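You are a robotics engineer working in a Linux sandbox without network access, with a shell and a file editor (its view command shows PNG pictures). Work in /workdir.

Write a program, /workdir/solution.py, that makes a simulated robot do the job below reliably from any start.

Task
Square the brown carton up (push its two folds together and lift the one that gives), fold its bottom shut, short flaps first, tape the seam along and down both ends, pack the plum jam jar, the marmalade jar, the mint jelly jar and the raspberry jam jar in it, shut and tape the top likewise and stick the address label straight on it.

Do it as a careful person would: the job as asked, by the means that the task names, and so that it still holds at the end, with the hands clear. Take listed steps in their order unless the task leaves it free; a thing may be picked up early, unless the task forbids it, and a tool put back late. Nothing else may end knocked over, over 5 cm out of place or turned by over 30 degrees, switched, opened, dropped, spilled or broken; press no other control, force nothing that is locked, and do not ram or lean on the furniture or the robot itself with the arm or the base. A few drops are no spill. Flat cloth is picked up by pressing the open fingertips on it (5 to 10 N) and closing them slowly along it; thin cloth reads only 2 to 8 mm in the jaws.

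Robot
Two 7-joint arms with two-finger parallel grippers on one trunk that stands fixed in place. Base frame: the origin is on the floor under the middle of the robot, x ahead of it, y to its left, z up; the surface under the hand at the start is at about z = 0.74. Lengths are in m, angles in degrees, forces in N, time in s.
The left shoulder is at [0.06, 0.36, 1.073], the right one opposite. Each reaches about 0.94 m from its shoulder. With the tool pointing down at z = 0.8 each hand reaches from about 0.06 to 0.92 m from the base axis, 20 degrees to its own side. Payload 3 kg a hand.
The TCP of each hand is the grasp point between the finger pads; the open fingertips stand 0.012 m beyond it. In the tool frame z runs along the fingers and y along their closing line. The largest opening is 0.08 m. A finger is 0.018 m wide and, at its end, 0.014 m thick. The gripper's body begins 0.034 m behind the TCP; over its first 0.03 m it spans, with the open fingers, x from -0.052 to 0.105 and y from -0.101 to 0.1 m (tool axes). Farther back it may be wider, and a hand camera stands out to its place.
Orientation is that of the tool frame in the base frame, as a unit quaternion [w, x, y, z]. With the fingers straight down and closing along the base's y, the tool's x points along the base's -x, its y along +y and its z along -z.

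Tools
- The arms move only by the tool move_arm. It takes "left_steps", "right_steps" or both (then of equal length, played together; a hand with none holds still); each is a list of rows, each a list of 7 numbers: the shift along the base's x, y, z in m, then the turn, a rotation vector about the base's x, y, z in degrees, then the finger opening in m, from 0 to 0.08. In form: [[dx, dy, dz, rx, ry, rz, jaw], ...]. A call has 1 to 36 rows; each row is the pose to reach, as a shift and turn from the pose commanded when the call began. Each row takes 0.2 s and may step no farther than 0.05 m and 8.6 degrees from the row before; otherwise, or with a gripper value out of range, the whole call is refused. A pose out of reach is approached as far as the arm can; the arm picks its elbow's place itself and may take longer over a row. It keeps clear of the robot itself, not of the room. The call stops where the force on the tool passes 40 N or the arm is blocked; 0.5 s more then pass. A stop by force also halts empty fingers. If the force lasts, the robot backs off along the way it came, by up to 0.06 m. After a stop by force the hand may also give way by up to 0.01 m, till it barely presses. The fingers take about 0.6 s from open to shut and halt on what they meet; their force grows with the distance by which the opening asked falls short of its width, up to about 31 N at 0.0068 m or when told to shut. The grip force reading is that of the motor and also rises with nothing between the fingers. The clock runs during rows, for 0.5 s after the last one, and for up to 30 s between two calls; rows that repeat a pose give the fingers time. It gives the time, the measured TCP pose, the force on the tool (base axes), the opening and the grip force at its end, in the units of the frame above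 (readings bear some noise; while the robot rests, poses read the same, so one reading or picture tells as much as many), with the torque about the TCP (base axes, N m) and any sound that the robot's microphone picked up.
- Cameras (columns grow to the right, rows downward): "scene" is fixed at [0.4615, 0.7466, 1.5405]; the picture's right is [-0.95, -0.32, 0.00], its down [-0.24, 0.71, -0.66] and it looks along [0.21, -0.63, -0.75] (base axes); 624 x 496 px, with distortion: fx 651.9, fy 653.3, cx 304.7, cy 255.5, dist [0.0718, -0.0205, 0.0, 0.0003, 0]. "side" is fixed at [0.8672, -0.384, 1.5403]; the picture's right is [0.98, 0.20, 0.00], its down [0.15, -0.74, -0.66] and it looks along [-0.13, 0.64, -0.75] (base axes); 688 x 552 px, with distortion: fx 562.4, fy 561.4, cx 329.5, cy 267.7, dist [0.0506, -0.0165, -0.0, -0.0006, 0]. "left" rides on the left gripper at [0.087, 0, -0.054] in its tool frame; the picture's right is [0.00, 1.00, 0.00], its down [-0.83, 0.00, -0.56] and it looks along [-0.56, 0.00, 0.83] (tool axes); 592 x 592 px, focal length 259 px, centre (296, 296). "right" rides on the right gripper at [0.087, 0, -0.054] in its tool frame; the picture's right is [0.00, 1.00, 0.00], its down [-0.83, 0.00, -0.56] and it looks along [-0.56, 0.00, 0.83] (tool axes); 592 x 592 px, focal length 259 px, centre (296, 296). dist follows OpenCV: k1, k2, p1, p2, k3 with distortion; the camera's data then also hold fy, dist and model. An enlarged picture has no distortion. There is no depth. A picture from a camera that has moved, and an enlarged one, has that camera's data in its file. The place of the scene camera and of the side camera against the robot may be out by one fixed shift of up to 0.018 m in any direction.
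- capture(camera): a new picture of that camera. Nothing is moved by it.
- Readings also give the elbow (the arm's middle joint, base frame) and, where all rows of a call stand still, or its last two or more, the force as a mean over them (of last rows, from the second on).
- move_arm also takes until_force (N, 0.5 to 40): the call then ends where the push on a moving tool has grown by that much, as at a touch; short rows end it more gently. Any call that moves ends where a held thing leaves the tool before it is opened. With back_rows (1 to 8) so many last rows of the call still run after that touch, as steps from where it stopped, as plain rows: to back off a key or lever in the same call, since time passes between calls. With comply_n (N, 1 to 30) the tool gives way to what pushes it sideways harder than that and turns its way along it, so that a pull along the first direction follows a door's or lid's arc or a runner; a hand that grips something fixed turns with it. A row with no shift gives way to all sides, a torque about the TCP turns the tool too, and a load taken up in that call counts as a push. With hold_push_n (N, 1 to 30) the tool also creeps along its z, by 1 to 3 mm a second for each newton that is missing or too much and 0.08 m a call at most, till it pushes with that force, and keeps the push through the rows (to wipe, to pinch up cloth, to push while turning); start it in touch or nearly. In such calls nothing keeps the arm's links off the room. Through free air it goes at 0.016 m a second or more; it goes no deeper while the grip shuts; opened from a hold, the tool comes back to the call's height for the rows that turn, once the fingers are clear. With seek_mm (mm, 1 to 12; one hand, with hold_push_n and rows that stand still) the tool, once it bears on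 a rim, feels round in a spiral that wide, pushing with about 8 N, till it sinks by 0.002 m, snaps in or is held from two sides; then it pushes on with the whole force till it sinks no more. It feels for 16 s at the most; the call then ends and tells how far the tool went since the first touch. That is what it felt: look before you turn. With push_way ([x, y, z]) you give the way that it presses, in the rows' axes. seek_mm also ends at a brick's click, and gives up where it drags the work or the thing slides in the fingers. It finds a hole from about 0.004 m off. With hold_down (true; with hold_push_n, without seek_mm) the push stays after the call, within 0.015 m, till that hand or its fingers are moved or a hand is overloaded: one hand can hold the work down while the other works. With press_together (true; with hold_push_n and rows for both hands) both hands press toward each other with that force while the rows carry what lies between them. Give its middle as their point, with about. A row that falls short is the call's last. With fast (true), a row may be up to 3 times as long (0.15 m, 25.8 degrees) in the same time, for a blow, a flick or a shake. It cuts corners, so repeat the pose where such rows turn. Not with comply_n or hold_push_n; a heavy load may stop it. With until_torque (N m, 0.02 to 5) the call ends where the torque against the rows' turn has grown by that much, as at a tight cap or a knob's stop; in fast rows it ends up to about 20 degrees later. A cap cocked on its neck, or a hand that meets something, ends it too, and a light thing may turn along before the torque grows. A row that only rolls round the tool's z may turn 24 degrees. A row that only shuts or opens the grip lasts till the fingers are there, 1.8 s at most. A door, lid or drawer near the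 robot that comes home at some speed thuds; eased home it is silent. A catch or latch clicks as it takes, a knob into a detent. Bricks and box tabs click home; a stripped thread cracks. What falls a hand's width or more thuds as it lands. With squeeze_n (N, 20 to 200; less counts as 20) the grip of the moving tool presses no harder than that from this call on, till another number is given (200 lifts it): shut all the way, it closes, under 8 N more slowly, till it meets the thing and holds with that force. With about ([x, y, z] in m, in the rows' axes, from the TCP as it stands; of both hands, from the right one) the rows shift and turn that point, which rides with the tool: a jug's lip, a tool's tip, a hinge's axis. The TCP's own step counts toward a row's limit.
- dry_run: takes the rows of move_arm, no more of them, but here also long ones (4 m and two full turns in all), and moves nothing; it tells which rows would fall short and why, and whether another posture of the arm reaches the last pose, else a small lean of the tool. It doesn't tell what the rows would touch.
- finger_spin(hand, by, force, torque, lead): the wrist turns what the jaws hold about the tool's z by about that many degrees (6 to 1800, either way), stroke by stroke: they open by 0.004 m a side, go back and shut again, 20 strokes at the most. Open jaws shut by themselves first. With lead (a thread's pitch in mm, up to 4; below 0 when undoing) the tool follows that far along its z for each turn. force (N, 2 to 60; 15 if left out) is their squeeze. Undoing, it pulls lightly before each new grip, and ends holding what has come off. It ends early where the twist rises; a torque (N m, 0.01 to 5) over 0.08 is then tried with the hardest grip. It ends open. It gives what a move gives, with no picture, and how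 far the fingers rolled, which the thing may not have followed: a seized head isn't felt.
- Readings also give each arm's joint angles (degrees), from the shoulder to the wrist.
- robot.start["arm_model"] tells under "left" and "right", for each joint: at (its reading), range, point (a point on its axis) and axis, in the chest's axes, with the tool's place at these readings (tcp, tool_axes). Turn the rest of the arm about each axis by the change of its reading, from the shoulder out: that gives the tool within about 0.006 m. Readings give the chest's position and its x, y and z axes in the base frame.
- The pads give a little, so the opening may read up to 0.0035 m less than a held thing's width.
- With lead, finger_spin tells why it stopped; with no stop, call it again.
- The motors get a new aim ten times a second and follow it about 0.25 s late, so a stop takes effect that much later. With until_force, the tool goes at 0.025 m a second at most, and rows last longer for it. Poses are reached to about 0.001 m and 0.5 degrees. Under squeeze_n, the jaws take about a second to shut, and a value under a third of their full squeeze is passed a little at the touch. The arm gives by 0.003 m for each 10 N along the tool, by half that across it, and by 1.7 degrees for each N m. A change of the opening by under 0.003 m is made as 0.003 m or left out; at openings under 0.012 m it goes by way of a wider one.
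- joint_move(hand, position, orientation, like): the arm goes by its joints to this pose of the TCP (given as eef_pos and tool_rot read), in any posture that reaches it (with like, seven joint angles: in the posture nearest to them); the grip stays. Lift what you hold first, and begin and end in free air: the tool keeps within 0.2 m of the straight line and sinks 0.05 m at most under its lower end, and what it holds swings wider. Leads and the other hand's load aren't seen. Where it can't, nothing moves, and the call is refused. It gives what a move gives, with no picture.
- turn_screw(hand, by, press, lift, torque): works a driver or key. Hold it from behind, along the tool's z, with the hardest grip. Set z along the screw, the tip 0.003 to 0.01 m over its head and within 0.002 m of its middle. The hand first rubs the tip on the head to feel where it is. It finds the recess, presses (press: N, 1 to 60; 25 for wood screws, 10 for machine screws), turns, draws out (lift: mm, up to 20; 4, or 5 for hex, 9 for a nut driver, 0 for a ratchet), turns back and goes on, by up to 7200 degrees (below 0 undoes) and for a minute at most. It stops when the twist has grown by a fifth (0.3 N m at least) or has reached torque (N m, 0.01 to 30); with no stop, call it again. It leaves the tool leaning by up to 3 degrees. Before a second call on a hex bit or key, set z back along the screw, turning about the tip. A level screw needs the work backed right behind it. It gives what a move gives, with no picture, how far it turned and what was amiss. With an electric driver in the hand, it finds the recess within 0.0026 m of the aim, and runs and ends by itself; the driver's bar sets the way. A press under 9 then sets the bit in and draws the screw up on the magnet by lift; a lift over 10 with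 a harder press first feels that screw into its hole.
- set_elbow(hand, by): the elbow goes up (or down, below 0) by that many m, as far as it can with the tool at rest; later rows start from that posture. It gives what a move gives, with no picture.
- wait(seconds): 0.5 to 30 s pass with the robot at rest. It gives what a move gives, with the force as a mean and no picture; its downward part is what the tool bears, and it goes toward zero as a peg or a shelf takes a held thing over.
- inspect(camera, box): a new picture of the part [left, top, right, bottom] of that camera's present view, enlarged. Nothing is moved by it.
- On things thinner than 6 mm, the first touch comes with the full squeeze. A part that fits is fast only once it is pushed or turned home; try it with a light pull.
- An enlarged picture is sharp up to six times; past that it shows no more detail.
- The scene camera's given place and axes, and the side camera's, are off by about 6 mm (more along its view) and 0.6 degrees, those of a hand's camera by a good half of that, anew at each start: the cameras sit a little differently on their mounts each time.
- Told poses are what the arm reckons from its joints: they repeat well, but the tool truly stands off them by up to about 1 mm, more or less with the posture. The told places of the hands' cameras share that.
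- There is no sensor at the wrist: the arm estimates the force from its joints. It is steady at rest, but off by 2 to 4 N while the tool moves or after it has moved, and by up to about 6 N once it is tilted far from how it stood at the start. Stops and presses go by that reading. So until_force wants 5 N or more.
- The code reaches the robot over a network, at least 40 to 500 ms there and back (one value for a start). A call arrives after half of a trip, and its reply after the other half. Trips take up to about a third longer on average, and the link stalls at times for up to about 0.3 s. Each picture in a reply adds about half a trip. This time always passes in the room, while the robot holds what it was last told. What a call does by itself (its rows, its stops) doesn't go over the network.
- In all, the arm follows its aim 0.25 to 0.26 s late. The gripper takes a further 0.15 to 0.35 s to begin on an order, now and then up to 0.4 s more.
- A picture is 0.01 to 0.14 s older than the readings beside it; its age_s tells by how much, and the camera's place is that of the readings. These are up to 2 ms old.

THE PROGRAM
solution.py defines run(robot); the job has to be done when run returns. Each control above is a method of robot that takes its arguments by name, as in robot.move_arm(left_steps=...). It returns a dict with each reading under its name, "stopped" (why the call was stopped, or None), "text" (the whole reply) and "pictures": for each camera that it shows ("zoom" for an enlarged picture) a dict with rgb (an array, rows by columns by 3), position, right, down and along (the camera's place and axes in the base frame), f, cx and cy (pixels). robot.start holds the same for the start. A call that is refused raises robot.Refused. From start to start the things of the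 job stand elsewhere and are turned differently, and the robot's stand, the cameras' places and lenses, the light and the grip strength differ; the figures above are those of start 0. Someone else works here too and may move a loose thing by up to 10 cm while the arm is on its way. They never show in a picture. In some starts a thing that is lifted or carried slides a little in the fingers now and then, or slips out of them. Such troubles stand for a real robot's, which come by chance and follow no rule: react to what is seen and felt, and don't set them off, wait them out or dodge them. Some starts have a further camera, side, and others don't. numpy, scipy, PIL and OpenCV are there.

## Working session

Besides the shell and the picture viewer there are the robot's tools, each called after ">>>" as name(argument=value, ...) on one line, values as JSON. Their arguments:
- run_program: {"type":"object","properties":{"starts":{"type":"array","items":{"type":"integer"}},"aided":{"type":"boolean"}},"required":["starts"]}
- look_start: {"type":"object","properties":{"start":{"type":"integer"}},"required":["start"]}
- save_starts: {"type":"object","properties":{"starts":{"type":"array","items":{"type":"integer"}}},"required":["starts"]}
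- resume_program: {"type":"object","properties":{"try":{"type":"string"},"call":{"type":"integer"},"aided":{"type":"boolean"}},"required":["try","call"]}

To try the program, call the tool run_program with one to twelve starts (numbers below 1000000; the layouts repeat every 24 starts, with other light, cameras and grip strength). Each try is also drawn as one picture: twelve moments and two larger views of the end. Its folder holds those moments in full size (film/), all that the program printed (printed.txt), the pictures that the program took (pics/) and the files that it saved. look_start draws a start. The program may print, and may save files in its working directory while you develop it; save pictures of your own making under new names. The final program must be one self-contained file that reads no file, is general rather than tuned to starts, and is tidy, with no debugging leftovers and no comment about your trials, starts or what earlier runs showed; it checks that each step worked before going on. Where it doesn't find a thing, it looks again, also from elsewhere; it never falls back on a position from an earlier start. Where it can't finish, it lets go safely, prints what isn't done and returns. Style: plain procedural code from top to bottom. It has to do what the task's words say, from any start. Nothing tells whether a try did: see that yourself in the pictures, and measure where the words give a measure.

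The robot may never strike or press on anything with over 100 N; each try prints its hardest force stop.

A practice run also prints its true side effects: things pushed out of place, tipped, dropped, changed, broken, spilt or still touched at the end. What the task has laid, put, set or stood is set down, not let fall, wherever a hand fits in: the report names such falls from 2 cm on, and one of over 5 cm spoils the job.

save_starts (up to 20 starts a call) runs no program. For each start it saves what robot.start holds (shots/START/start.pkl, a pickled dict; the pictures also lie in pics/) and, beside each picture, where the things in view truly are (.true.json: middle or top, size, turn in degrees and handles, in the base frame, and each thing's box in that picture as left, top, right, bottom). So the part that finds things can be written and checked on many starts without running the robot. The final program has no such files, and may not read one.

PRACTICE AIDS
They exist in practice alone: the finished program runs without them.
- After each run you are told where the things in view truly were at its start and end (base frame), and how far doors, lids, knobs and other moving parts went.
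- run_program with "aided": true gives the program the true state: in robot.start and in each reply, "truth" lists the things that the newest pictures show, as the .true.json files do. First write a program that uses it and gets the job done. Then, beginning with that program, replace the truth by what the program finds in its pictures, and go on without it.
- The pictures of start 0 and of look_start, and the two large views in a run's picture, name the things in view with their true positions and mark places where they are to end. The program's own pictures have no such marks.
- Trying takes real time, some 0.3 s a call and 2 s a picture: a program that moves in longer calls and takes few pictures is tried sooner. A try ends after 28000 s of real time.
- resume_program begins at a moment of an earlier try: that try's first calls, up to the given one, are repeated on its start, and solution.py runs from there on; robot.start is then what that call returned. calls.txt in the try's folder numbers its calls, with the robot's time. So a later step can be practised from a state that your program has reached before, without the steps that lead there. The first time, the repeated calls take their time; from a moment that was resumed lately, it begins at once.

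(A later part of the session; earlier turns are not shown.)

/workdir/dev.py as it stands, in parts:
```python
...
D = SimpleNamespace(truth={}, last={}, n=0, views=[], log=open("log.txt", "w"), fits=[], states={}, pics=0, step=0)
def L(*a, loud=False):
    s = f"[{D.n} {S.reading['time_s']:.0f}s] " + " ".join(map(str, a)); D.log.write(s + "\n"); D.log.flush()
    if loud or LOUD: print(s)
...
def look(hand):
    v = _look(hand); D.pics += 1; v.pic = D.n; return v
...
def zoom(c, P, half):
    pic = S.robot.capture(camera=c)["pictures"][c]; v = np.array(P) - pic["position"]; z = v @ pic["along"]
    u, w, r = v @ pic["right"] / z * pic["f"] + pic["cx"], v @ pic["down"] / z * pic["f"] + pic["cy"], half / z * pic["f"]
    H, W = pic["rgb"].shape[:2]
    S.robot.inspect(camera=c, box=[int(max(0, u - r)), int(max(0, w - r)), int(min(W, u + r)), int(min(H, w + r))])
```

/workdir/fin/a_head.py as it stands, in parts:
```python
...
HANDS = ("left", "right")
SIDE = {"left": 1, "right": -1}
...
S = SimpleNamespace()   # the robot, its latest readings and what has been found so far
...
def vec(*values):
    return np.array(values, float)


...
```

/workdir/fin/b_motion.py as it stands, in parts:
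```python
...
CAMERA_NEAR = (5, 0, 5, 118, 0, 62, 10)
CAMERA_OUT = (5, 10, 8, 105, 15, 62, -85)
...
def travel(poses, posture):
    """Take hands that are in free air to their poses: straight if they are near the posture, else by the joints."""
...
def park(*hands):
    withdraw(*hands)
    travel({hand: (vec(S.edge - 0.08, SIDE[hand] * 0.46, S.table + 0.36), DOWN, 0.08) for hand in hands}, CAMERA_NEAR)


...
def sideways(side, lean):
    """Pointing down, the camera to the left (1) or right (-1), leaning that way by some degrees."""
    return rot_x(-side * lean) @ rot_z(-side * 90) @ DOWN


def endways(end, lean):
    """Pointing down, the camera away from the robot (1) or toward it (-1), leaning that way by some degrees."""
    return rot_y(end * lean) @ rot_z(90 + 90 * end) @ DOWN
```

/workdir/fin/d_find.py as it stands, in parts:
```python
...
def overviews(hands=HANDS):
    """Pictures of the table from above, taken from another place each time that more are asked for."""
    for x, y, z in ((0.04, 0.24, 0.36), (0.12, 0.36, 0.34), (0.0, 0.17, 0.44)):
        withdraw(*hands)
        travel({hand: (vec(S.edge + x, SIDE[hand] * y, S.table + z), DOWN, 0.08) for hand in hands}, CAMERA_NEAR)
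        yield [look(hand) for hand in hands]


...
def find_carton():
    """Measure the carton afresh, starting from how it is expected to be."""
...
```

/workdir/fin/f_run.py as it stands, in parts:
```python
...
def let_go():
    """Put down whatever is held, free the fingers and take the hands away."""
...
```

```bash
cd /workdir && sed -n 401,800p fin/e_steps.py; cat fin/f_run.py
```

```text
    """Bring the gun behind the carton, roll it up the far end and set it on the top.

    The handle twists in the fingers, so the hand has to keep moving inward for the roller to keep its pressure.
    """
    low = -0.055 if S.other_end == 0 else -0.042
    S.gun_slide = 0.0
    way = gun_low(S.aim["right"], roller_at(0.03, 0, y=-0.27))
    way += [(vec(*point[:2], way[-1][0][2]), axes) for point, axes, _ in (roller_at(0.135, 0, -10, y=y) for y in (-0.13, 0))]
    move(right=way)
    check_gun()
    S.strips += 1
    heard = move(right=[roller_at(0.135, low, -10),
                        *rolling(0.008, (0.106, low, -10), (0.088, -0.012, -10), (0.107, 0.026))])["text"]
    check_gun()
    if "rip" not in heard:
        raise Failed("the tape did not take on the far end")
    move(right=rolling(0.007, (0.096, 0.026), (0.096, 0.012)), hold=1)
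    S.gun_slide = np.clip(position("right")[2] - roller_at(0.096, 0.0165)[0][2], -0.003, 0.015)


def hold_left_flap():
    return slowly(on_long(1, 90, 0.03, -0.007))


def tape_near_end():
    """Roll the gun on and round the corner, push it down the near end along its handle, and rock its blade onto the tape."""
    free = max(-S.carton[2], 0)     # the wrist only gets round the corner with the gun turned square to the robot
    skew = np.clip(free - 7, 0, 6)
    move(right=rolling(0.011, (-0.098, 0.0075)) + rolling(0.022, (-0.108, 0.009, -15), (-0.119, 0.011, -55, 0.8 * free),
                                                          (-0.124, 0.006, -75, free), (-0.128, -0.004, -100, skew)), hold=1)
    if not move(right=roller_at(-0.1, -0.004, -100, skew), step=0.004, until_force=5)["stopped"]:
        raise Failed("the near end was not felt")
    wall = (position("right") - roller_at(0, -0.004, -100, skew)[0]) @ top_frame()[1][:, 0]
    move(hold_left_flap())
    move(right=rolling(0.008, (wall + 0.005, -0.004, -100, skew), (wall + 0.005, -0.048, -100, skew))
         + rolling(0.02, (wall, -0.05, -75, free), (wall + 0.006, -0.052, -55, 0.8 * free)))
    for depth, yaw in ((0.014, 4), (0.02, 4), (0.02, 8)):
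        if "snap" in move(right=rolling(0.01, *((wall + depth, -0.052, pitch, yaw) for pitch in (-47, -43, -41, -41))))["text"]:
            break


def lay_tape():
    """Tape the seam from the far end to the near one, while the left hand holds the flaps."""
    def straddle(height, jaws):
        return in_carton(vec(-0.055, 0, height), endways(-1, 35), jaws, 1)

    ready = straddle(0.13, 0.05)
    park("right")
    swing("left", (ready[0] + 0.03 * Y, ready[1]), (20, 10, -40, 130, 60, 30, -80))
    move(straddle(0.09, 0.05))
    move([straddle(0.045, 0.05), straddle(0.02, 0.035), straddle(-0.005, 0.03)], step=0.012, hold=2)
    grip_gun()
    tape_far_end()
    move(right=rolling(0.01, (0.088, 0.0075), (0.0, 0.0075)))
    move([shifted("left", -0.01, 0, 0.06), shifted("left", -0.01, 0.12, 0.06), on_long(1, 90, 0.03, 0.03), hold_left_flap()])
    tape_near_end()
    put_gun_back(rolling(0.015, (-0.135, -0.054, -41)) + [roller_at(-0.135, -0.04, -41, y=-0.16)])


def tape_shows(view, spots):
    """Whether tape covers all these spots of the seam, given as (x, z), going by its colour against the card beside it."""
    origin, frame = top_frame()
    points = np.array([[(x, y, z) for y in np.linspace(-0.06, 0.06, 21)] for x, z in spots])
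    colours = sample(view.colours, project(view, origin + points @ frame.T))
    orange = colours[..., 0] - colours[..., 1]
    card = np.minimum(orange[:, :3].mean(axis=1), orange[:, -3:].mean(axis=1))
    return np.all(np.median(orange[:, 8:13], axis=1) - card > 0.1)


def seam_taped(depth):
    """Look from above and from both ends whether tape runs along the seam and that far down the ends."""
    if not tape_shows(find_carton()[0], [(x, CARD) for x in np.linspace(-0.09, 0.09, 10)]):
        return False
    origin, frame = top_frame()
    park("left")
    for end, place, lean, posture in ((-1, vec(-0.13, 0, 0.08), 20, CAMERA_NEAR), (1, vec(0.14, -0.03, 0.08), -18, CAMERA_FAR)):
        travel({"right": by_tip(origin + frame @ place, frame @ endways(end, lean), 0.08)}, posture)
        if not tape_shows(look("right"), [(end * (LONG / 2 + CARD), z) for z in np.arange(-0.01, -depth, -0.02)]):
            return False
    return True


def tidy_gun():
    """See to it that the gun lies where it was found."""
    for _ in range(3):
        off = look_at_gun() - S.gun_home
        if np.linalg.norm(off[:2]) < 0.025 and abs(off[2]) < 12:
            return
        grip_gun()
        put_gun_back([gun_grip(S.places["tape gun"], 0.025)])
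    raise Failed("the tape gun does not lie in its place")


def tape_seam():
    """Lay strips till one is whole; only the first has to reach all the way down the ends."""
    while S.strips == 0 or not seam_taped(0.06 if S.strips == 1 else 0.04):
        if S.strips == 4:
            raise Failed("the tape does not take")
        lay_tape()
        S.carton[4:8] = 90
    tidy_gun()
    S.strips, S.gun_home = 0, None


# ---------------------------------------------------------------- turning the carton over

def tip_on_end():
    """Take the carton between both hands and tip it away from the robot, onto its far end."""
    middle, frame = top_frame()
    middle, goal = middle - WALL / 2 * Z, work_spot()

    def beside(side, centre, tip, gap):
        tipped = frame @ rot_y(tip)
        return by_tip(centre + tipped @ vec(-0.035, side * (SHORT / 2 + CARD + gap), 0.016),
                      tipped @ rot_y(-45) @ rot_x(-side * 78) @ rot_z(side * 90) @ DOWN, 0.04, 1)

    def centre_at(tip):
        x, y = middle[:2] + (goal[:2] - middle[:2]) * tip / 90
        return vec(x, y, S.table + (LONG / 2 + CARD) * sin(tip) + (WALL / 2 + FLAP) * cos(tip) + 0.004)

    for hand, posture in zip(HANDS, ((5, 30, 0, 112, 90, 80, 0), (10, 30, 5, 120, 115, 65, -5))):
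        swing(hand, beside(SIDE[hand], middle + 0.13 * Z, 30, 0.05), posture)
    move_both(lambda side: beside(side, middle, 0, 0.02))
    move_both(lambda side: beside(side, middle, 0, -0.005), step=0.01, hold=2)
    move_both(lambda side: [beside(side, centre_at(tip), tip, -0.005) for tip in range(0, 91, 5)]
              + [beside(side, centre_at(90) - 0.005 * Z, 90, -0.005)], hold=1)
    move_both(lambda side: [beside(side, centre_at(90), 90, 0.02),
                            beside(side, centre_at(90) + vec(-0.03, 0, 0.15), 40, 0.04)])
    S.attitude, S.other_end, S.carton = "on end", 90, vec(*goal[:2], S.carton[2], 90, 0, 0, 0, 0)
    find_carton()


def stand_upright():
    """Pinch the right top flap and tip the carton on, onto its taped bottom."""
    middle, frame, goal = vec(*S.carton[:2], S.table + LONG / 2 + CARD), rot_z(S.carton[2]), work_spot() - (0.01, 0, 0)

    def pinch(tip, back=0.0, jaws=0.0):
        tipped = rot_z(S.carton[2] + (goal[2] - S.carton[2]) * tip / 90) @ rot_y(tip)
        x, y = middle[:2] + (goal[:2] - middle[:2]) * tip / 90
        centre = vec(x, y, S.table + (LONG / 2 + CARD) * cos(tip) + (WALL + CARD) / 2 * sin(tip))
        fold = S.carton[7]
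        point = vec(-WALL / 2 - 0.059 * cos(fold) - back, -(SHORT + CARD) / 2 + 0.059 * sin(fold), 0)
        return centre + tipped @ point, tipped @ tool_axes(X, Z), jaws

    park("left")
    swing("right", above(pinch(0, 0.07), 0.2), (68, 36, -11, 131, -112, 79, -10))
    move(right=[above(pinch(0, 0.07, 0.03), 0.03), pinch(0, 0.04, 0.03), pinch(0, 0, 0.03)])
    set_jaws("right", 0)
    if opening("right") < 0.001:
        move(right=[pinch(0, 0, 0.03), pinch(0, 0.07, 0.03)])
        raise Failed("the top flap was missed")
    move(right=[pinch(tip) for tip in range(0, 91, 5)], hold=1)
    set_jaws("right", 0.03)
    S.attitude, S.carton[:3] = "standing", goal
    find_carton()


def turn_over():
    if S.other_end == 0:
        tip_on_end()
    if S.attitude == "on end":
        stand_upright()


# ---------------------------------------------------------------- packing

def open_top():
    if S.carton[6:8].max() > -30:
        splay_long()
    if S.carton[4:6].max() > -30:
        splay_short()


def grip_turn(name, wanted):
    """The hand's turn, near the wanted one, at which the open fingers keep clear of the other jars."""
    others = [S.places[other] for other in JARS if other != name and other in S.places]

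    def merit(turn):
        fingers = [S.places[name] + side * 0.042 * vec(-sin(turn), cos(turn)) for side in (1, -1)]
        clearance = min([np.linalg.norm(finger - other) for finger in fingers for other in others], default=1)
        return min(clearance, 0.055) - 1e-5 * abs(turn - wanted)

    return max(range(-100, 61, 10), key=merit)


def look_at_jar(name, wanted_turn):
    """Find a jar, ending with a look from close above it, the hand turned to take it."""
    for _ in range(5):
        before = S.places[name]
        travel({"left": (vec(*before, S.table + JAR_HEIGHT + 0.17), rot_z(grip_turn(name, wanted_turn)) @ DOWN, 0.07)}, CAMERA_NEAR)
        if not inside_carton(before):
            move((vec(*before, S.table + JAR_HEIGHT + 0.06),), hold=1)
        place = see_jar([look("left")], name)
        S.places[name] = find(name, lambda views: see_jar(views, name), ["left"]) if place is None else place
        if place is not None and np.linalg.norm(place - before) < 0.015:
            return place
    raise Failed(f"the {name} cannot be made out")


def inside_carton(place):
    return np.all(np.abs((place - S.carton[:2]) @ rot_z(S.carton[2])[:2, :2]) < (LONG / 2, SHORT / 2))


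def lid_point(place, height=0.0):
    return vec(*place, S.table + JAR_HEIGHT - 0.002 + height)


def put_jar_back():
    place = S.places[S.holding]
    height = max(position("left")[2] - lid_point(place)[2], 0.17)
    move([(lid_point(position("left")[:2], height),), (lid_point(place, height), rot_z(grip_turn(S.holding, 0)) @ DOWN),
          (lid_point(place, 0.04),)], step=0.03)
    move((lid_point(place),), until_force=8)
    set_jaws("left", 0.07)
    S.holding = None


def lower_jar_in(name, end, side):
    """Take a jar by its lid and set it into one quarter of the carton, leaning toward the middle to clear the short flap."""
    lid = lid_point(S.places[name])
    move([(lid + 0.03 * Z,), slowly((lid,), 0.015)], step=0.03)
    set_jaws("left", 0)
    if abs(opening("left") - 2 * JAR_RADIUS) > 0.006:
        raise Failed(f"the {name} was missed")
    S.holding = name
    frame, lean = rot_z(S.carton[2]), rot_y(-end * 12)
    foot = vec(*S.carton[:2], S.table + CARTON_FLOOR) + frame @ vec(end * (0.046 - JAR_RADIUS), side * 0.031, 0)
    down = foot + frame @ lean @ vec(end * JAR_RADIUS, 0, JAR_HEIGHT - 0.002)
    turned = rot_z(side * 90) @ DOWN
    move([slowly((lid + 0.02 * Z,)), (lid + 0.165 * Z,), (down + 0.155 * Z, frame @ turned),
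          (down + 0.07 * Z, frame @ lean @ turned), slowly((down + 0.02 * Z,), 0.02)])
    move((down,), step=0.01, hold=1, until_force=8)
    move((S.aim["left"][0] + frame @ vec(end * 0.005, 0, 0), None, 0.07), hold=2)
    S.holding, S.places[name] = None, down[:2]
    move((down + 0.19 * Z,))


def pack_jar(name, end, side):
    park("right")
    if not inside_carton(look_at_jar(name, S.carton[2] + side * 90)):
        lower_jar_in(name, end, side)
    place = see_jar(find_carton(), name, CARTON_FLOOR, S.carton[:2])
    if place is None or not inside_carton(place):
        raise Failed(f"the {name} does not stand in the carton")
    del S.places[name]


def pack():
    open_top()
    for name, end, side in zip(JARS, (1, -1, 1, -1), (-1, -1, 1, 1)):
        if name in S.places:
            pack_jar(name, end, side)


# ---------------------------------------------------------------- labelling

def at_label(origin, frame, x, z, jaws=None):
    """The left fingertips in a label's plane of symmetry, pointing forward and down, one finger under the other."""
    return by_tip(origin + frame @ vec(x, 0, z), frame @ rot_y(50) @ tool_axes(X, Y), jaws)


def pick_label():
    """Pinch the label's free end and peel it off the feeder, after a look from close above."""
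    for _ in range(4):
        x, y, turn = before = S.places["label"]
        origin = vec(x, y, S.table + FEEDER_HEIGHT)
        travel({"left": (origin + vec(-0.04, 0, 0.13), endways(-1, 10), 0.04)}, CAMERA_NEAR)
        place = see_label([look("left")])
        S.places["label"] = find("label", see_label, ["left"]) if place is None else place
        if place is None or np.linalg.norm(place[:2] - before[:2]) > 0.03:
            continue
        origin, frame = vec(*place[:2], origin[2]), rot_z(place[2])
        swing("left", at_label(origin, frame, -0.08, 0.13), (0, 35, 0, 110, 0, -10, -90))
        move([at_label(origin, frame, -0.06, 0.03, 0.04), at_label(origin, frame, -0.035, 0.001)], step=0.02, hold=1)
        move(at_label(origin, frame, -0.035, 0.001, 0.03), hold=1)
        move(at_label(origin, frame, -0.030, 0.013, 0.018), step=0.005, hold=1)
        move(at_label(origin, frame, -0.029, 0.015, 0.0), hold=3)
        move([at_label(origin, frame, -0.04, 0.04), at_label(origin, frame, -0.08, 0.17)], step=0.015)
        S.holding = "label"
        return
    raise Failed("the label cannot be gripped")


def label_frame():
    """Where the label goes: on the left flap, along the seam."""
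    origin, frame = top_frame()
    return origin + frame @ vec(0, 0.034, 0.001), frame


def lay_label():
    """Lay the label down from its far end on and draw the fingers off it, while the right hand holds the carton."""
    origin, frame = label_frame()

    def laying(angle):
        hinge = 2 * LABEL_LENGTH / 3
        return at_label(origin, frame, LABEL_LENGTH / 2 - hinge * cos(angle) - 0.018 * cos(50),
                        hinge * sin(angle) + 0.018 * sin(50))

    holding = on_long(-1, 90, 0.012, -0.005)
    travel({"right": above(holding, 0.12)}, CAMERA_OUT)
    move(right=above(holding, 0.02))
    move(right=holding, step=0.008, hold=1)
    pick_label()
    move(above(laying(58), 0.06))
    move(laying(58), step=0.01, hold=1)
    move([laying(angle) for angle in range(54, -3, -4)], hold=1)
    S.holding = None
    del S.places["label"]
    set_jaws("left", 0.02)
    move([at_label(origin, frame, -0.05, 0.018), at_label(origin, frame, -0.09, 0.03)], step=0.005)
    move(at_label(origin, frame, -0.13, 0.12))


def find_stuck_label():
    views = find_carton()
    origin, _ = label_frame()
    place = fit_label(views, (*origin[:2], S.carton[2]), origin[2] + 0.002)
    if place is None:
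        raise Failed("the label is not on the carton")
    return place


def stick_label():
    if "label" in S.places:
        lay_label()
    x, y, turn = find_stuck_label()
    origin, frame = vec(x, y, label_frame()[0][2]), rot_z(turn)
    park("right")
    for along in (0.033, 0.0, -0.025, -0.04):
        spot = by_tip(origin + frame @ vec(along, 0, 0), frame @ DOWN, 0.0)
        travel({"left": above(spot, 0.035)}, CAMERA_NEAR)
        move([above(spot, 0.008), *[slowly(above(spot, -0.003), 0.003)] * 3, above(spot, 0.035)], step=0.014)
    if abs(find_stuck_label()[2] - S.carton[2]) > 8:
        raise Failed("the label does not lie straight")
# ---------------------------------------------------------------- the job

ATTEMPTS = 6


def prepare():
    survey()
    slide_carton()
    feel_table()
    calibrate()


def let_go():
    """Put down whatever is held, free the fingers and take the hands away."""
    if S.holding == "tape gun":
        lay_gun_aside()
    elif S.holding in JARS:
        put_jar_back()
    S.holding = None
    move(*((None, None, min(max(opening(hand) + 0.01, 0.03), 0.08)) for hand in HANDS), hold=2)
    backs = {hand: -orientation(hand)[:, 2] for hand in HANDS}
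    move(*((position(hand) + 0.04 * (Z if back[2] > 0.7 else back),) for hand, back in backs.items()), step=0.015, exact=False)
    withdraw(*HANDS)


STEPS = (
    ("finding the things", prepare),
    ("squaring the carton up", square_up),
    ("folding the bottom shut", shut_flaps),
    ("taping the bottom", tape_seam),
    ("turning the carton over", turn_over),
    ("packing the jars", pack),
    ("folding the top shut", shut_flaps),
    ("taping the top", tape_seam),
    ("sticking the label on", stick_label),
)


def begin(robot):
    S.robot, S.reading, S.holding = robot, robot.start, None
    S.aim = {hand: (position(hand), orientation(hand), min(opening(hand), 0.08)) for hand in HANDS}
    S.tint = {hand: white_balance(robot.start["pictures"][hand]) for hand in HANDS}
    S.mount = {hand: np.zeros(6) for hand in HANDS}
    S.table, S.edge = 0.74, 0.54    # first guesses; both are measured
    S.attitude, S.other_end = "lying", 0
    S.strips, S.gun_home, S.gun_slide = 0, None, 0.0


def succeeds(name, step):
    """Do a step; after a mishap let go, look at the carton again and take the step up from how things then are."""
    for attempt in range(ATTEMPTS):
        try:
            if attempt:
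                let_go()
                if step is not prepare:
                    find_carton()
            step()
            return True
        except Failed as failure:
            print(f"Trouble while {name}: {failure}.")
    return False


def work(steps):
    for number, (name, step) in enumerate(steps):
        if not succeeds(name, step):
            print("Not done:", ", ".join(left for left, _ in steps[number:]))
            break
    try:
        let_go()
        park(*HANDS)
    except Failed as failure:
        print(f"Trouble while taking the hands away: {failure}.")


def run(robot):
    begin(robot)
    work(STEPS)
```

```bash
cd /workdir && cat dev.py build.py t2.py summ.sh lg.sh last.sh; ls; ls runs | tail -20
```

```text
# ======== development layer
import pickle, sys, copy
np.set_printoptions(precision=3, suppress=True, linewidth=160)
D = SimpleNamespace(truth={}, last={}, n=0, views=[], log=open("log.txt", "w"), fits=[], states={}, pics=0, step=0)
def L(*a, loud=False):
    s = f"[{D.n} {S.reading['time_s']:.0f}s] " + " ".join(map(str, a)); D.log.write(s + "\n"); D.log.flush()
    if loud or LOUD: print(s)
class Spy:
    def __init__(s, r): s.r = r; s.Refused = r.Refused; s.start = r.start
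    def __getattr__(s, n):
        def f(**k):
            if D.n not in D.states: snapshot(D.step)
            try: r = getattr(s.r, n)(**k)
            except s.r.Refused as e: D.n += 1; L("REFUSED", n, str(e)[:150], loud=True); raise
            D.n += 1
            if r.get("truth"):
                for t in r["truth"]:
                    o = D.truth.get(t["name"])
                    if o and "centre" in t and "centre" in o and ("jar" in t["name"] or "gun" in t["name"] or t["name"] in("brown carton","address label")) and np.linalg.norm(np.subtract(t["centre"], o["centre"])) > 0.015: L("   moved", t["name"], o["centre"], o.get("yaw"), "->", t["centre"], t.get("yaw"), t.get("tilt"))
                    D.truth[t["name"]] = t
                D.last.update({t["name"]: t for t in r["truth"]})
            if n in ("move_arm", "joint_move"):
                D.last = {t["name"]: t for t in r.get("truth") or []}
                fr = sys._getframe(1)
                while fr.f_code.co_name in ("move", "move_hand", "move_both", "set_jaws", "swing", "travel", "both", "withdraw", "park"): fr = fr.f_back
                extra = [l[:170] for l in r["text"].split("\n") if not l.startswith(("time_s", "left_", "right_", "chest", "left joints", "right joints"))]
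                hs = [h for h in HANDS if h + "_steps" in k or k.get("hand") == h]
                L(f"{fr.f_code.co_name}:{fr.f_lineno}", *[f"{h[0]}{np.array(r[h+'_eef_pos'])} F{np.round(r[h+'_force']).astype(int)} w{r[h+'_width']:.4f}" + (f" g{r[h+'_finger_force']:.0f}" if r[h+'_finger_force'] > 5 else "") + (f" q{np.round(r[h+'_joint angles']).astype(int)}" if n == "joint_move" else "") for h in hs], *extra)
                for l in extra:
                    if "out of reach" in l or ("stopped" in l and "as was asked" not in l): print(f"[{D.n}] {fr.f_code.co_name}:{fr.f_lineno}", l.replace(", approached as far as the arm can", "")[:140])
            return r
        return f
_look, _fit_carton, _calibrate, _feel, _see_gun, _see_jar, _see_label, _fit_label = look, fit_carton, calibrate, feel_table, see_gun, see_jar, see_label, fit_label
def true_carton():
    t = D.last.get("brown carton"); s = ""
    if t:
        c = np.array(t["centre"]); s = f"T{c} y{t['yaw']} t{t['tilt']} "
        i = D.last.get("brown carton inside")
        if i: s += f"in{i['top']} "
    return s + " ".join("".join(w[0] for w in n.split()[2:]) + f"={t['now']:.0f}" for n, t in sorted(D.last.items()) if "now" in t and "carton" in n)
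def fit_carton(views, guess):
    v, q = _fit_carton(views, guess)
    D.fits.append(dict(n=D.n, attitude=S.attitude, other=S.other_end, guess=np.array(guess), fit=v.copy(), q=q, truth=dict(D.last), pics=[w.pic for w in views], hands=[w.hand for w in views], mount=dict(S.mount), table=S.table))
    L("FIT", S.attitude, v[:2], v[2:].round(0), round(q, 2), true_carton()); return v, q
def look(hand):
    v = _look(hand); D.pics += 1; v.pic = D.n; return v
def calibrate(): _calibrate(); L("CAL", S.mount, S.table, S.edge)
def see_gun(v):
    p = _see_gun(v); t = D.truth.get("red tape gun")
    L("GUN", p, t and p is not None and ((rot_z(-t["yaw"]) @ (vec(*p[:2], 0) - t["centre"]))[:2] * 1000).round(1), t and t["yaw"]); return p
def see_jar(v, n, *a):
    p = _see_jar(v, n, *a); t = D.truth.get(n); L("JAR", n, p, t and (t["centre"], t["tilt"])); return p
def fit_label(*a):
    p = _fit_label(*a); t = D.truth.get("address label"); L("LABEL", p, t and (t["centre"], t["yaw"] + 90, t["tilt"])); return p
_succeeds, _tape_shows = succeeds, tape_shows
def succeeds(name, step):
    D.step = [n for n, _ in STEPS].index(name); snapshot(D.step); L("=====", name); return _succeeds(name, step)
def tape_shows(view, spots):
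    origin, frame = top_frame()
    points = np.array([[(x, y, z) for y in np.linspace(-0.06, 0.06, 21)] for x, z in spots])
    colours = sample(view.colours, project(view, origin + points @ frame.T)); o = colours[..., 0] - colours[..., 1]
    r = _tape_shows(view, spots); L("TAPE", r, (np.median(o[:, 8:13], axis=1) - np.minimum(o[:, :3].mean(axis=1), o[:, -3:].mean(axis=1))).round(2), "slide", round(S.gun_slide, 4)); return r
def snapshot(name):
    D.states[D.n] = (name, copy.deepcopy({k: v for k, v in vars(S).items() if k not in ("robot", "reading")}))
def run(robot):
    spy = Spy(robot); steps = STEPS
    if RESUME:
        D.n, k, state = RESUME[0], RESUME[1], pickle.loads(bytes.fromhex(RESUME[2]))
        S.strips, S.gun_home, S.gun_slide = 0, None, 0.0
        vars(S).update(state); S.robot = spy; S.reading = robot.start if "left_eef_pos" in robot.start else robot.wait(seconds=0.5); steps = STEPS[k:]
    else: begin(spy)
    def wrap(name, f):
        pass
    steps = [s for s in steps if [n for n, _ in STEPS].index(s[0]) < UPTO]
    try: experiment() if "experiment" in globals() else work(steps)
    finally:
        pickle.dump((D.fits, D.states, S.tint), open("dev.pkl", "wb")); L("END", loud=True)
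def zoom(c, P, half):
    pic = S.robot.capture(camera=c)["pictures"][c]; v = np.array(P) - pic["position"]; z = v @ pic["along"]
    u, w, r = v @ pic["right"] / z * pic["f"] + pic["cx"], v @ pic["down"] / z * pic["f"] + pic["cy"], half / z * pic["f"]
    H, W = pic["rgb"].shape[:2]
    S.robot.inspect(camera=c, box=[int(max(0, u - r)), int(max(0, w - r)), int(min(W, u + r)), int(min(H, w + r))])
"""build.py [final] [upto=N] [resume=RUN:CALL] [loud]"""
import sys,glob,pickle,py_compile
a=dict((x.split('=')+[1])[:2] for x in sys.argv[1:])
src=''.join(open(f).read() for f in sorted(glob.glob('/workdir/fin/*.py')))
if 'final' not in a:
    res=None
    if 'resume' in a:
        r,n=a['resume'].split(':'); st=pickle.load(open(f'/workdir/runs/{r}/dev.pkl','rb'))[1]
        k,s=st[max(c for c in st if c<=int(n))]; res=(int(n),k,pickle.dumps(s).hex())
    src+=open('/workdir/dev.py').read()+f"\nLOUD={'loud' in a}\nUPTO={a.get('upto',99)}\nRESUME={res!r}\n"
    if 'extra' in a: src+=open(a['extra']).read()
open('/workdir/solution.py','w').write(src); py_compile.compile('/workdir/solution.py',doraise=True); print('built',src.count('\n'))
from vt import *
import glob
def load(f):
    p=json.load(open(f[:-4]+'.json')); p['rgb']=np.array(Image.open(f).convert('RGB')); return p
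def restore(run,n=None):
    fits,states,tint=pickle.load(open(f'runs/{run}/dev.pkl','rb')); vars(S).update(states[n or max(states)][1])
def picfile(run,n):
    caps=[int(l.split()[0]) for l in open(f'runs/{run}/calls.txt') if l.split()[-1] in('capture','inspect') and l.split()[0].isdigit()]
    fs=sorted(f for f in glob.glob(f'runs/{run}/pics/*.png') if '/000_' not in f)
    return fs[caps.index(n)-len(caps)]
exec(open('fin/e_steps.py').read())
if __name__=='__main__':
    restore('072_start0'); o,f=top_frame(); ims=[]
    for name,hand,end in (('187_right','right',1),('193_left','left',-1)):
        v=make_view(hand,load(f'runs/072_start0/pics/{name}.png'))
        ys,zs=np.arange(-0.08,0.08,0.0005),np.arange(0.005,-0.1,-0.0005)
        g=np.stack(np.broadcast_arrays(end*0.103,ys,zs[:,None]),-1)@f.T+o
        ims.append(sample(v.rgb,project(v,g)).astype(np.uint8))
        c=sample(v.colours,project(v,g)); d=c[...,0]-c[...,1]
        print((d[:,136:184].mean(1)-(d[:,40:80].mean(1)+d[:,240:280].mean(1))/2)[10::10].round(2))
    sheet(ims,2,640,420)
#!/bin/bash
# summ.sh RUNPREFIX : one-glance summary of runs
for r in /workdir/runs/$1*; do echo "## $(basename $r) grip $(grep -m1 -oE 'grip_gun.* g[0-9]+' $r/log.txt | grep -oE 'g[0-9]+$') pics $(grep -c capture $r/calls.txt)"; grep -E "TAPE|LABEL" $r/log.txt | awk '{printf "%s ", ($3=="TAPE"? $4 : "L")}'; echo; grep -E "tape_near_end" $r/log.txt | grep -oE "F\[[^]]*\]|heard: [a-z, ]*(rip|snap)" | tr '\n' ' ' | sed 's/  */ /g; s/heard: //g' | cut -c1-330; echo; grep FIT $r/log.txt | awk '{for(i=1;i<=NF;i++) if($i ~ /^T\[/ ) {if($(i-1)<0.72) printf "%s:%s ", $1, $(i-1)}}'; echo; done
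#!/bin/bash
# lg.sh [run number] [from] [to] : log lines of a run without 'moved'
R=/workdir/runs/$1; [ -d $R ] || R=$(ls -d /workdir/runs/${1}* | sort -V | tail -1); echo $R
awk -F'[][ ]' -v a=${2:-0} -v b=${3:-99999} '$2>=a && $2<=b' $R/log.txt | grep -v "   moved" | sed 's/, approached as far as the arm can//' | cut -c1-${W:-200}
#!/bin/bash
# montage of the newest run's zoom pictures: last.sh [cols] [width] [pattern] [tail n]
cd /workdir; R=$(ls -d runs/* | sort -V | tail -1); python3 mont.py v/a.png ${1:-4} ${2:-400} $(ls $R/pics/*${3:-zoom}.png | tail -${4:-99}); echo $R
__pycache__
build.py
cols.pkl
dev.py
fin
kin.py
last.sh
layouts.pkl
lg.sh
mk.sh
mont.py
p1.py
pics
reg.py
regc.py
rep.py
runs
shots
solution.py
src
start0
summ.sh
t1.py
t2.py
t3.py
t4.py
t5.py
t6.py
t7.py
t8.py
t9.py
tools.py
v
vt.py
x1.py
x2.py
075_start15
075_start4
075_start5
075_start7
075_start8
076_start7
077_start7
078_start7
079_start7
080_start7
081_start7
082_start7
083_start4
084_start4
086_start1
086_start10
086_start11
086_start12
086_start13
086_start2
```

```bash
cd /workdir && grep -H "left the tool" runs/07[2-9]*/log.txt runs/08*/log.txt | sed 's/runs\///; s/log.txt//' | cut -c1-150; echo; for r in runs/074* runs/075* runs/086*; do echo "$(basename $r) $(grep -c 'lower_jar_in.* g[0-9]' $r/log.txt) $(grep -E 'moved .*jar' $r/log.txt | wc -l)"; cat $r/printed.txt | grep Trouble | cut -c1-150; done
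```

```text
074_start0/:[129 297s] tape_far_end:1065 r[ 0.651 -0.229  0.964] F[ 2  1 -2] w0.0000 g24 stopped in row 17 (right hand): the held thing left the tool;
074_start6/:[315 793s] tape_far_end:1065 r[ 0.687 -0.253  0.92 ] F[2 0 0] w0.0000 g24 stopped in row 9 (right hand): the held thing left the tool; the
086_start1/:[134 319s] tape_far_end:1064 r[ 0.703 -0.27   0.853] F[ 0 -1  0] w0.0000 g15 stopped in row 5 (right hand): the held thing left the tool; 
086_start1/:[152 360s] tape_far_end:1064 r[ 0.693 -0.262  0.886] F[ 0 -1  2] w0.0000 g15 stopped in row 7 (right hand): the held thing left the tool; 
086_start10/:[136 342s] tape_far_end:1064 r[0.779 0.038 0.961] F[-2  0  0] w0.0000 g18 stopped in row 23 (right hand): the held thing left the tool; t
086_start11/:[322 724s] tape_far_end:1064 r[ 0.742 -0.282  0.932] F[ 0  0 -1] w0.0000 g17 stopped in row 11 (right hand): the held thing left the tool
086_start13/:[214 473s] lower_jar_in:1285 l[0.592 0.283 0.946] F[ 0  0 -1] w0.0000 g30 stopped in row 6 (left hand): the held thing left the tool; the

074_start0 12 8
Trouble while taping the bottom: stopped in row 17 (right hand): the held thing left the tool; the commanded pose is now the measured one.
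074_start3 12 10
074_start6 12 8
Trouble while taping the top: stopped in row 9 (right hand): the held thing left the tool; the commanded pose is now the measured one.
Trouble while taping the top: the tape gun is nowhere to be seen.
Trouble while taping the top: the tape gun is nowhere to be seen.
Trouble while taping the top: the tape gun is nowhere to be seen.
Trouble while taping the top: the tape gun is nowhere to be seen.
Trouble while taping the top: the tape gun is nowhere to be seen.
074_start9 12 8
Trouble while sticking the label on: stopped in row 6 (left hand): the force on the tool passed its limit at 40 N (the readings are from after the sto
075_start1 0 0
Trouble while taping the bottom: the tape did not take on the far end.
Trouble while taping the bottom: the tape did not take on the far end.
Trouble while taping the bottom: the tape did not take on the far end.
Trouble while taping the bottom: the tape did not take on the far end.
Trouble while taping the bottom: the tape does not take.
Trouble while taping the bottom: the tape does not take.
075_start15 12 8
075_start4 0 0
Trouble while packing the jars: the short flaps do not stay open.
Trouble while packing the jars: the short flaps do not stay open.
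Trouble while packing the jars: the right arm cannot change its posture: it found no way there; nothing moved.
Trouble while packing the jars: the right arm cannot change its posture: it found no way there; nothing moved.
Trouble while packing the jars: the right arm cannot change its posture: it found no way there; nothing moved.
Trouble while packing the jars: the right arm cannot change its posture: it found no way there; nothing moved.
075_start5 12 8
Trouble while taping the bottom: the tape did not take on the far end.
075_start7 0 0
Trouble while taping the bottom: the tape did not take on the far end.
Trouble while taping the bottom: the tape did not take on the far end.
Trouble while taping the bottom: the tape did not take on the far end.
Trouble while taping the bottom: the tape did not take on the far end.
Trouble while taping the bottom: the tape does not take.
Trouble while taping the bottom: the tape does not take.
075_start8 6 4
Trouble while packing the jars: the marmalade jar does not stand in the carton.
Trouble while packing the jars: the marmalade jar is nowhere to be seen.
Trouble while packing the jars: the marmalade jar is nowhere to be seen.
Trouble while packing the jars: the marmalade jar is nowhere to be seen.
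Trouble while packing the jars: the marmalade jar is nowhere to be seen.
Trouble while packing the jars: the marmalade jar is nowhere to be seen.
086_start1 12 8
Trouble while taping the bottom: stopped in row 5 (right hand): the held thing left the tool; the commanded pose is now the measured one.
Trouble while taping the bottom: stopped in row 7 (right hand): the held thing left the tool; the commanded pose is now the measured one.
086_start10 0 0
Trouble while taping the bottom: stopped in row 23 (right hand): the held thing left the tool; the commanded pose is now the measured one.
Trouble while taping the bottom: the tape gun is nowhere to be seen.
Trouble while taping the bottom: the tape gun is nowhere to be seen.
Trouble while taping the bottom: the tape gun is nowhere to be seen.
Trouble while taping the bottom: the tape gun is nowhere to be seen.
Trouble while taping the bottom: the tape gun is nowhere to be seen.
086_start11 12 8
Trouble while taping the top: stopped in row 11 (right hand): the held thing left the tool; the commanded pose is now the measured one.
086_start12 12 8
Trouble while taping the top: stopped in row 21 (left hand): the force on the tool passed its limit at 40 N (the readings are from after the stop); th
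086_start13 14 9
Trouble while packing the jars: stopped in row 6 (left hand): the held thing left the tool; the commanded pose is now the measured one.
086_start2 17 20
Trouble while packing the jars: the plum jam jar was missed.
Trouble while packing the jars: stopped in row 17 (left hand): the force on the tool passed its limit at 65 N (the readings are from after the stop); 
Trouble while packing the jars: stopped in row 17 (left hand): the force on the tool passed its limit at 58 N (the readings are from after the stop); 
Trouble while packing the jars: stopped in row 17 (left hand): the force on the tool passed its limit at 57 N (the readings are from after the stop); 
Trouble while packing the jars: stopped in row 18 (left hand): the force on the tool passed its limit at 69 N (the readings are from after the stop); 
Trouble while packing the jars: stopped in row 18 (left hand): the force on the tool passed its limit at 47 N (the readings are from after the stop); 
```

```bash
cd /workdir && W=220 ./lg.sh 086_start2 200 240; grep -E "moved .*jar" runs/086_start2/log.txt | head -5 | cut -c1-200
```

```text
/workdir/runs/086_start2
[200 451s] side_views:602 l[0.633 0.219 1.1  ] F[ 0  1 -1] w0.0499 q[  3   5   6 110  19  64 -89]
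[201 454s] side_views:602 l[0.633 0.219 1.1  ] F[-1 -1 -1] w0.0799 r[ 0.633 -0.161  1.1  ] F[-1  0 -3] w0.0798
[203 457s] FIT standing [0.643 0.027] [ -9.  92. -58. -53. -50. -50.] 0.96 T[0.653 0.097 0.79 ] y-9.0 t90 in[0.642, 0.026, 0.748] bbf=90 btf=-51 bw=92 fbf=90 ftf=-52 ltf=-54 lw=88 rtf=-60 rw=88
[204 457s] pack_jar:1294 r[ 0.633 -0.199  1.1  ] F[-3  2 -1] w0.0798
[205 458s] pack_jar:1294 r[ 0.458 -0.46   1.1  ] F[ 0  0 -1] w0.0798
[206 462s] look_at_jar:1245 l[0.601 0.31  0.977] F[ 0  0 -1] w0.0699
[207 463s] look_at_jar:1247 l[0.601 0.31  0.868] F[0 0 0] w0.0699
[208 464s] JAR plum jam jar [0.6  0.31] ([0.6, 0.309, 0.773], 0)
[209 464s] lower_jar_in:1276 l[0.6   0.31  0.806] F[0 0 0] w0.0699
[210 466s] lower_jar_in:1277 l[0.599 0.31  0.806] F[0 0 0] w0.0000 g28
[211 468s] let_go:1409 l[0.599 0.31  0.806] F[0 0 0] w0.0300 r[ 0.458 -0.46   1.1  ] F[-2  0 -2] w0.0798
[212 469s] let_go:1411 l[0.598 0.309 0.846] F[ 0 -1 -1] w0.0300 r[ 0.458 -0.46   1.14 ] F[-2  0 -2] w0.0798
[213 470s] let_go:1412 l[0.598 0.309 0.987] F[-1 -1 -1] w0.0300 r[ 0.458 -0.46   1.14 ] F[ 0  0 -1] w0.0798
[214 472s] let_go:1412 l[0.598 0.31  1.101] F[-1  1  0] w0.0300 r[ 0.458 -0.46   1.14 ] F[-2  1 -2] w0.0798
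[215 473s] side_views:602 l[0.642 0.217 1.101] F[ 1 -1 -2] w0.0800 r[ 0.643 -0.163  1.099] F[-2 -1 -2] w0.0798
[217 476s] FIT standing [0.643 0.027] [ -9.  92. -58. -54. -50. -50.] 0.95 T[0.653 0.097 0.79 ] y-9.0 t90 in[0.642, 0.026, 0.748] bbf=90 btf=-51 bw=92 fbf=90 ftf=-52 ltf=-54 lw=88 rtf=-60 rw=88
[218 476s] pack_jar:1294 r[ 0.642 -0.2    1.101] F[ 0  1 -3] w0.0798
[219 477s] pack_jar:1294 r[ 0.459 -0.46   1.1  ] F[-2  0 -2] w0.0798
[220 481s] look_at_jar:1245 l[0.599 0.31  0.978] F[-2  0 -1] w0.0700
[221 483s] look_at_jar:1247 l[0.599 0.309 0.867] F[-2  0 -2] w0.0700
[222 484s] JAR plum jam jar None ([0.615, 0.246, 0.773], 0)
[223 484s] overviews:502 l[0.598 0.31  1.008] F[-1 -1 -1] w0.0700
[224 486s] overviews:502 l[0.599 0.31  1.101] F[-1  0  1] w0.0700
[225 487s] overviews:503 l[0.577 0.24  1.101] F[-1  0  0] w0.0800
[226 490s] JAR plum jam jar [0.614 0.246] ([0.615, 0.246, 0.773], 0)
[227 490s] look_at_jar:1245 l[0.614 0.247 0.977] F[-2  0  0] w0.0700
[228 492s] look_at_jar:1247 l[0.614 0.246 0.868] F[ 0  0 -2] w0.0700
[229 493s] JAR plum jam jar [0.614 0.246] ([0.615, 0.246, 0.773], 0)
[230 493s] lower_jar_in:1276 l[0.614 0.245 0.806] F[-1  0  1] w0.0700
[231 495s] lower_jar_in:1277 l[0.614 0.246 0.806] F[0 0 0] w0.0495 g35
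[232 496s] lower_jar_in:1285 l[ 0.669 -0.01   0.837] F[-1 -2 -4] w0.0495 g36
[233 501s] lower_jar_in:1287 l[ 0.669 -0.009  0.817] F[ 0  0 -2] w0.0495 g36
[234 503s] lower_jar_in:1288 l[ 0.674 -0.01   0.818] F[ 0  0 -1] w0.0695
[235 504s] lower_jar_in:1290 l[ 0.668 -0.009  1.007] F[-1  0 -1] w0.0695
[236 505s] side_views:601 l[ 0.669 -0.009  1.1  ] F[-2  0 -1] w0.0695 r[ 0.459 -0.46   1.1  ] F[ 0  0 -1] w0.0798
[237 506s] side_views:601 l[0.647 0.2   1.101] F[-1  0 -2] w0.0695 r[ 0.458 -0.46   1.1  ] F[-2  0 -2] w0.0798
[238 509s] side_views:602 l[0.642 0.216 1.101] F[-1  0 -2] w0.0795 r[ 0.643 -0.164  1.099] F[-1  0 -3] w0.0798
[240 512s] FIT standing [ 0.659 -0.013] [ -2.  92. -58. -54. -51. -50.] 0.98 T[0.661 0.057 0.79 ] y-2.0 t90 in[0.658, -0.014, 0.748] bbf=90 btf=-50 bw=92 ftf=-52 lbf=90 ltf=-53 lw=88 rtf=-60 rw=88
[240 512s] JAR plum jam jar [ 0.674 -0.009] ([0.68, -0.009, 0.78], 7)
[209 464s]    moved plum jam jar [0.6, 0.309, 0.773] -86.0 -> [0.615, 0.246, 0.773] -85.0 0
[232 496s]    moved plum jam jar [0.615, 0.245, 0.774] -86.0 -> [0.676, -0.012, 0.806] -154.0 13
[233 501s]    moved plum jam jar [0.676, -0.012, 0.806] -154.0 -> [0.675, -0.012, 0.786] -154.0 13
[248 524s]    moved marmalade jar [0.617, 0.404, 0.773] -75.0 -> [0.619, -0.044, 0.805] -97.0 12
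[249 528s]    moved marmalade jar [0.619, -0.044, 0.805] -97.0 -> [0.618, -0.044, 0.786] -97.0 12
```

```bash
cd /workdir && cat vt.py | head -60; ls runs/086_start10/pics | tail -12 | tr '\n' ' '; echo; ls runs/074_start6/pics | tail -8 | tr '\n' ' '; echo; ls runs/086_start10 runs/086_start10/film; W=200 ./lg.sh 086_start10 134 156; grep "moved red" runs/086_start10/log.txt | tail -3
```

```text
import pickle,numpy as np,cv2,time,json,sys
from PIL import Image
np.set_printoptions(precision=4,suppress=True,linewidth=170)
exec(open('/workdir/fin/a_head.py').read()); [exec(open(f'/workdir/fin/{n}.py').read(),globals()) for n in('b_motion','c_vision','d_find')]
def reset(start):
    P=pickle.load(open(f'/workdir/shots/{start}/start.pkl','rb'))['pictures']
    S.table=0.74; S.tint={h:white_balance(P[h]) for h in HANDS}; S.mount={h:np.zeros(6) for h in HANDS}
def draw(view,pieces,k=2,box=None,all_edges=False):
    im=cv2.resize(view.rgb.astype(np.uint8),None,fx=k,fy=k,interpolation=cv2.INTER_CUBIC)
    if pieces is not None:
        w,n,p=outline(view,pieces)
        for q in p: cv2.circle(im,tuple(np.int32(((q+0.5)*k-0.5)*16)),16,(0,0,255),-1,shift=4)
        if box=='auto' and len(p):
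            a=np.maximum(p.min(0)-25,0)*k; b=(p.max(0)+25)*k; im=im[int(a[1]):int(b[1]),int(a[0]):int(b[0])]
    return im
def sheet(ims,cols=3,w=520,h=None,out='v/a.png'):
    h=h or w*2//3; T=[]
    for im in ims:
        s=min(w/im.shape[1],h/im.shape[0]); r=cv2.resize(im,None,fx=s,fy=s,interpolation=cv2.INTER_AREA); t=np.zeros((h,w,3),np.uint8); t[:r.shape[0],:r.shape[1]]=r[:h,:w]; T.append(t)
    while len(T)%cols: T.append(T[0]*0)
    Image.fromarray(np.vstack([np.hstack(T[i:i+cols]) for i in range(0,len(T),cols)])).save('/workdir/'+out)
283_left.json 283_left.png 284_right.json 284_right.png 292_right.json 292_right.png 296_right.json 296_right.png 298_right.json 298_right.png 301_right.json 301_right.png 
480_right.json 480_right.png 484_right.json 484_right.png 486_right.json 486_right.png 489_right.json 489_right.png 
runs/086_start10:
calls.txt
dev.pkl
film
film.png
log.txt
pics
printed.txt
solution.py

runs/086_start10/film:
00_0s.png
01_25s.png
02_52s.png
03_79s.png
04_111s.png
05_145s.png
06_192s.png
07_247s.png
08_315s.png
09_415s.png
10_517s.png
11_617s.png
/workdir/runs/086_start10
[134 336s] grip_gun:995 r[ 0.74  -0.325  0.771] F[-1  1  1] w0.0494
[135 340s] grip_gun:996 r[ 0.739 -0.325  0.77 ] F[0 1 2] w0.0220 g26
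[136 342s] tape_far_end:1064 r[0.779 0.038 0.961] F[-2  0  0] w0.0000 g18 stopped in row 23 (right hand): the held thing left the tool; the commanded pose is now the measured one
[137 348s] let_go:1409 l[0.588 0.056 0.927] F[0 0 9] w0.0391 r[0.779 0.038 0.961] F[-2  0  0] w0.0300
[138 350s] let_go:1411 l[0.589 0.057 0.965] F[ 0 -1  3] w0.0395 r[0.773 0.001 0.974] F[-1  1  0] w0.0300
[139 352s] let_go:1412 l[0.588 0.057 1.098] F[-1  0  2] w0.0395 r[0.773 0.    1.1  ] F[-2  1  0] w0.0300
[140 354s] let_go:1412 l[0.589 0.201 1.098] F[ 0 -1  3] w0.0395 r[ 0.648 -0.2    1.101] F[-2  2 -1] w0.0300
[141 356s] side_views:602 l[0.641 0.241 1.1  ] F[ 0 -1  2] w0.0395 q[  0   6   7 108  19  65 -91]
[142 361s] side_views:602 r[ 0.641 -0.138  1.101] F[-2  1 -1] w0.0300 q[  6   9  11 105  18  62 -81]
[143 365s] side_views:602 l[0.641 0.243 1.1  ] F[-2 -1  2] w0.0794 r[ 0.641 -0.139  1.1  ] F[-1  1 -1] w0.0802
[145 367s] FIT standing [0.641 0.052] [-5. 87. 75. 79. 54. 54.] 0.92 T[0.651 0.123 0.859] y175.0 t90 in[0.645, 0.052, 0.901] bbf=53 btf=1 bw=93 fbf=53 ftf=1 lbf=89 lw=87 rbf=89 rw=87
[146 367s] lay_tape:1103 r[ 0.641 -0.199  1.1  ] F[ 0  3 -1] w0.0802
[147 370s] lay_tape:1103 r[ 0.457 -0.46   1.1  ] F[0 2 0] w0.0802
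[148 373s] lay_tape:1104 l[0.587 0.087 1.052] F[-1  0  2] w0.0794 q[121  20 -91 135  15  14  16]
[149 378s] lay_tape:1105 l[0.587 0.057 1.013] F[0 0 4] w0.0505
[150 380s] lay_tape:1106 l[0.587 0.057 0.923] F[-3  1 17] w0.0293
[151 383s] look_at_gun:983 r[ 0.738 -0.324  0.909] F[-1  0  0] w0.0502
[152 386s] GUN None False -13.0
[153 386s] overviews:502 r[ 0.739 -0.324  1.048] F[-1  0  0] w0.0502
[154 389s] overviews:502 r[ 0.648 -0.324  1.099] F[ 0  0 -1] w0.0502
[155 391s] overviews:503 r[ 0.578 -0.24   1.099] F[0 1 1] w0.0802
[156 392s] GUN None False -13.0
```

```bash
cd /workdir && cat > x1.py <<'EOF'
def experiment():
    let_go(); find_carton()
    t = D.truth["red tape gun"]; L("TRUTH", t, loud=True)
    c = np.array(t["centre"])
    for views in overviews(): pass
    hand = "left" if c[1] > 0 else "right"
    park(*(h for h in HANDS if h != hand))
    s = SIDE[hand]
    for dx, dy, z, axes, post in ((-0.14, 0, 0.26, endways(-1, 25), CAMERA_NEAR), (-0.06, s*0.08, 0.24, sideways(s, 15), CAMERA_OUT)):
        travel({hand: (vec(min(c[0] + dx, 0.78), c[1] + dy, S.table + z), axes, 0.08)}, post)
        look(hand); zoom(hand, c, 0.16)
    park(hand)
    zoom("scene", c, 0.2)
    if "side" in S.robot.start["pictures"]: zoom("side", c, 0.2)
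EOF
python3 build.py resume=086_start10:136 extra=x1.py loud
```

```text
built 1569
```

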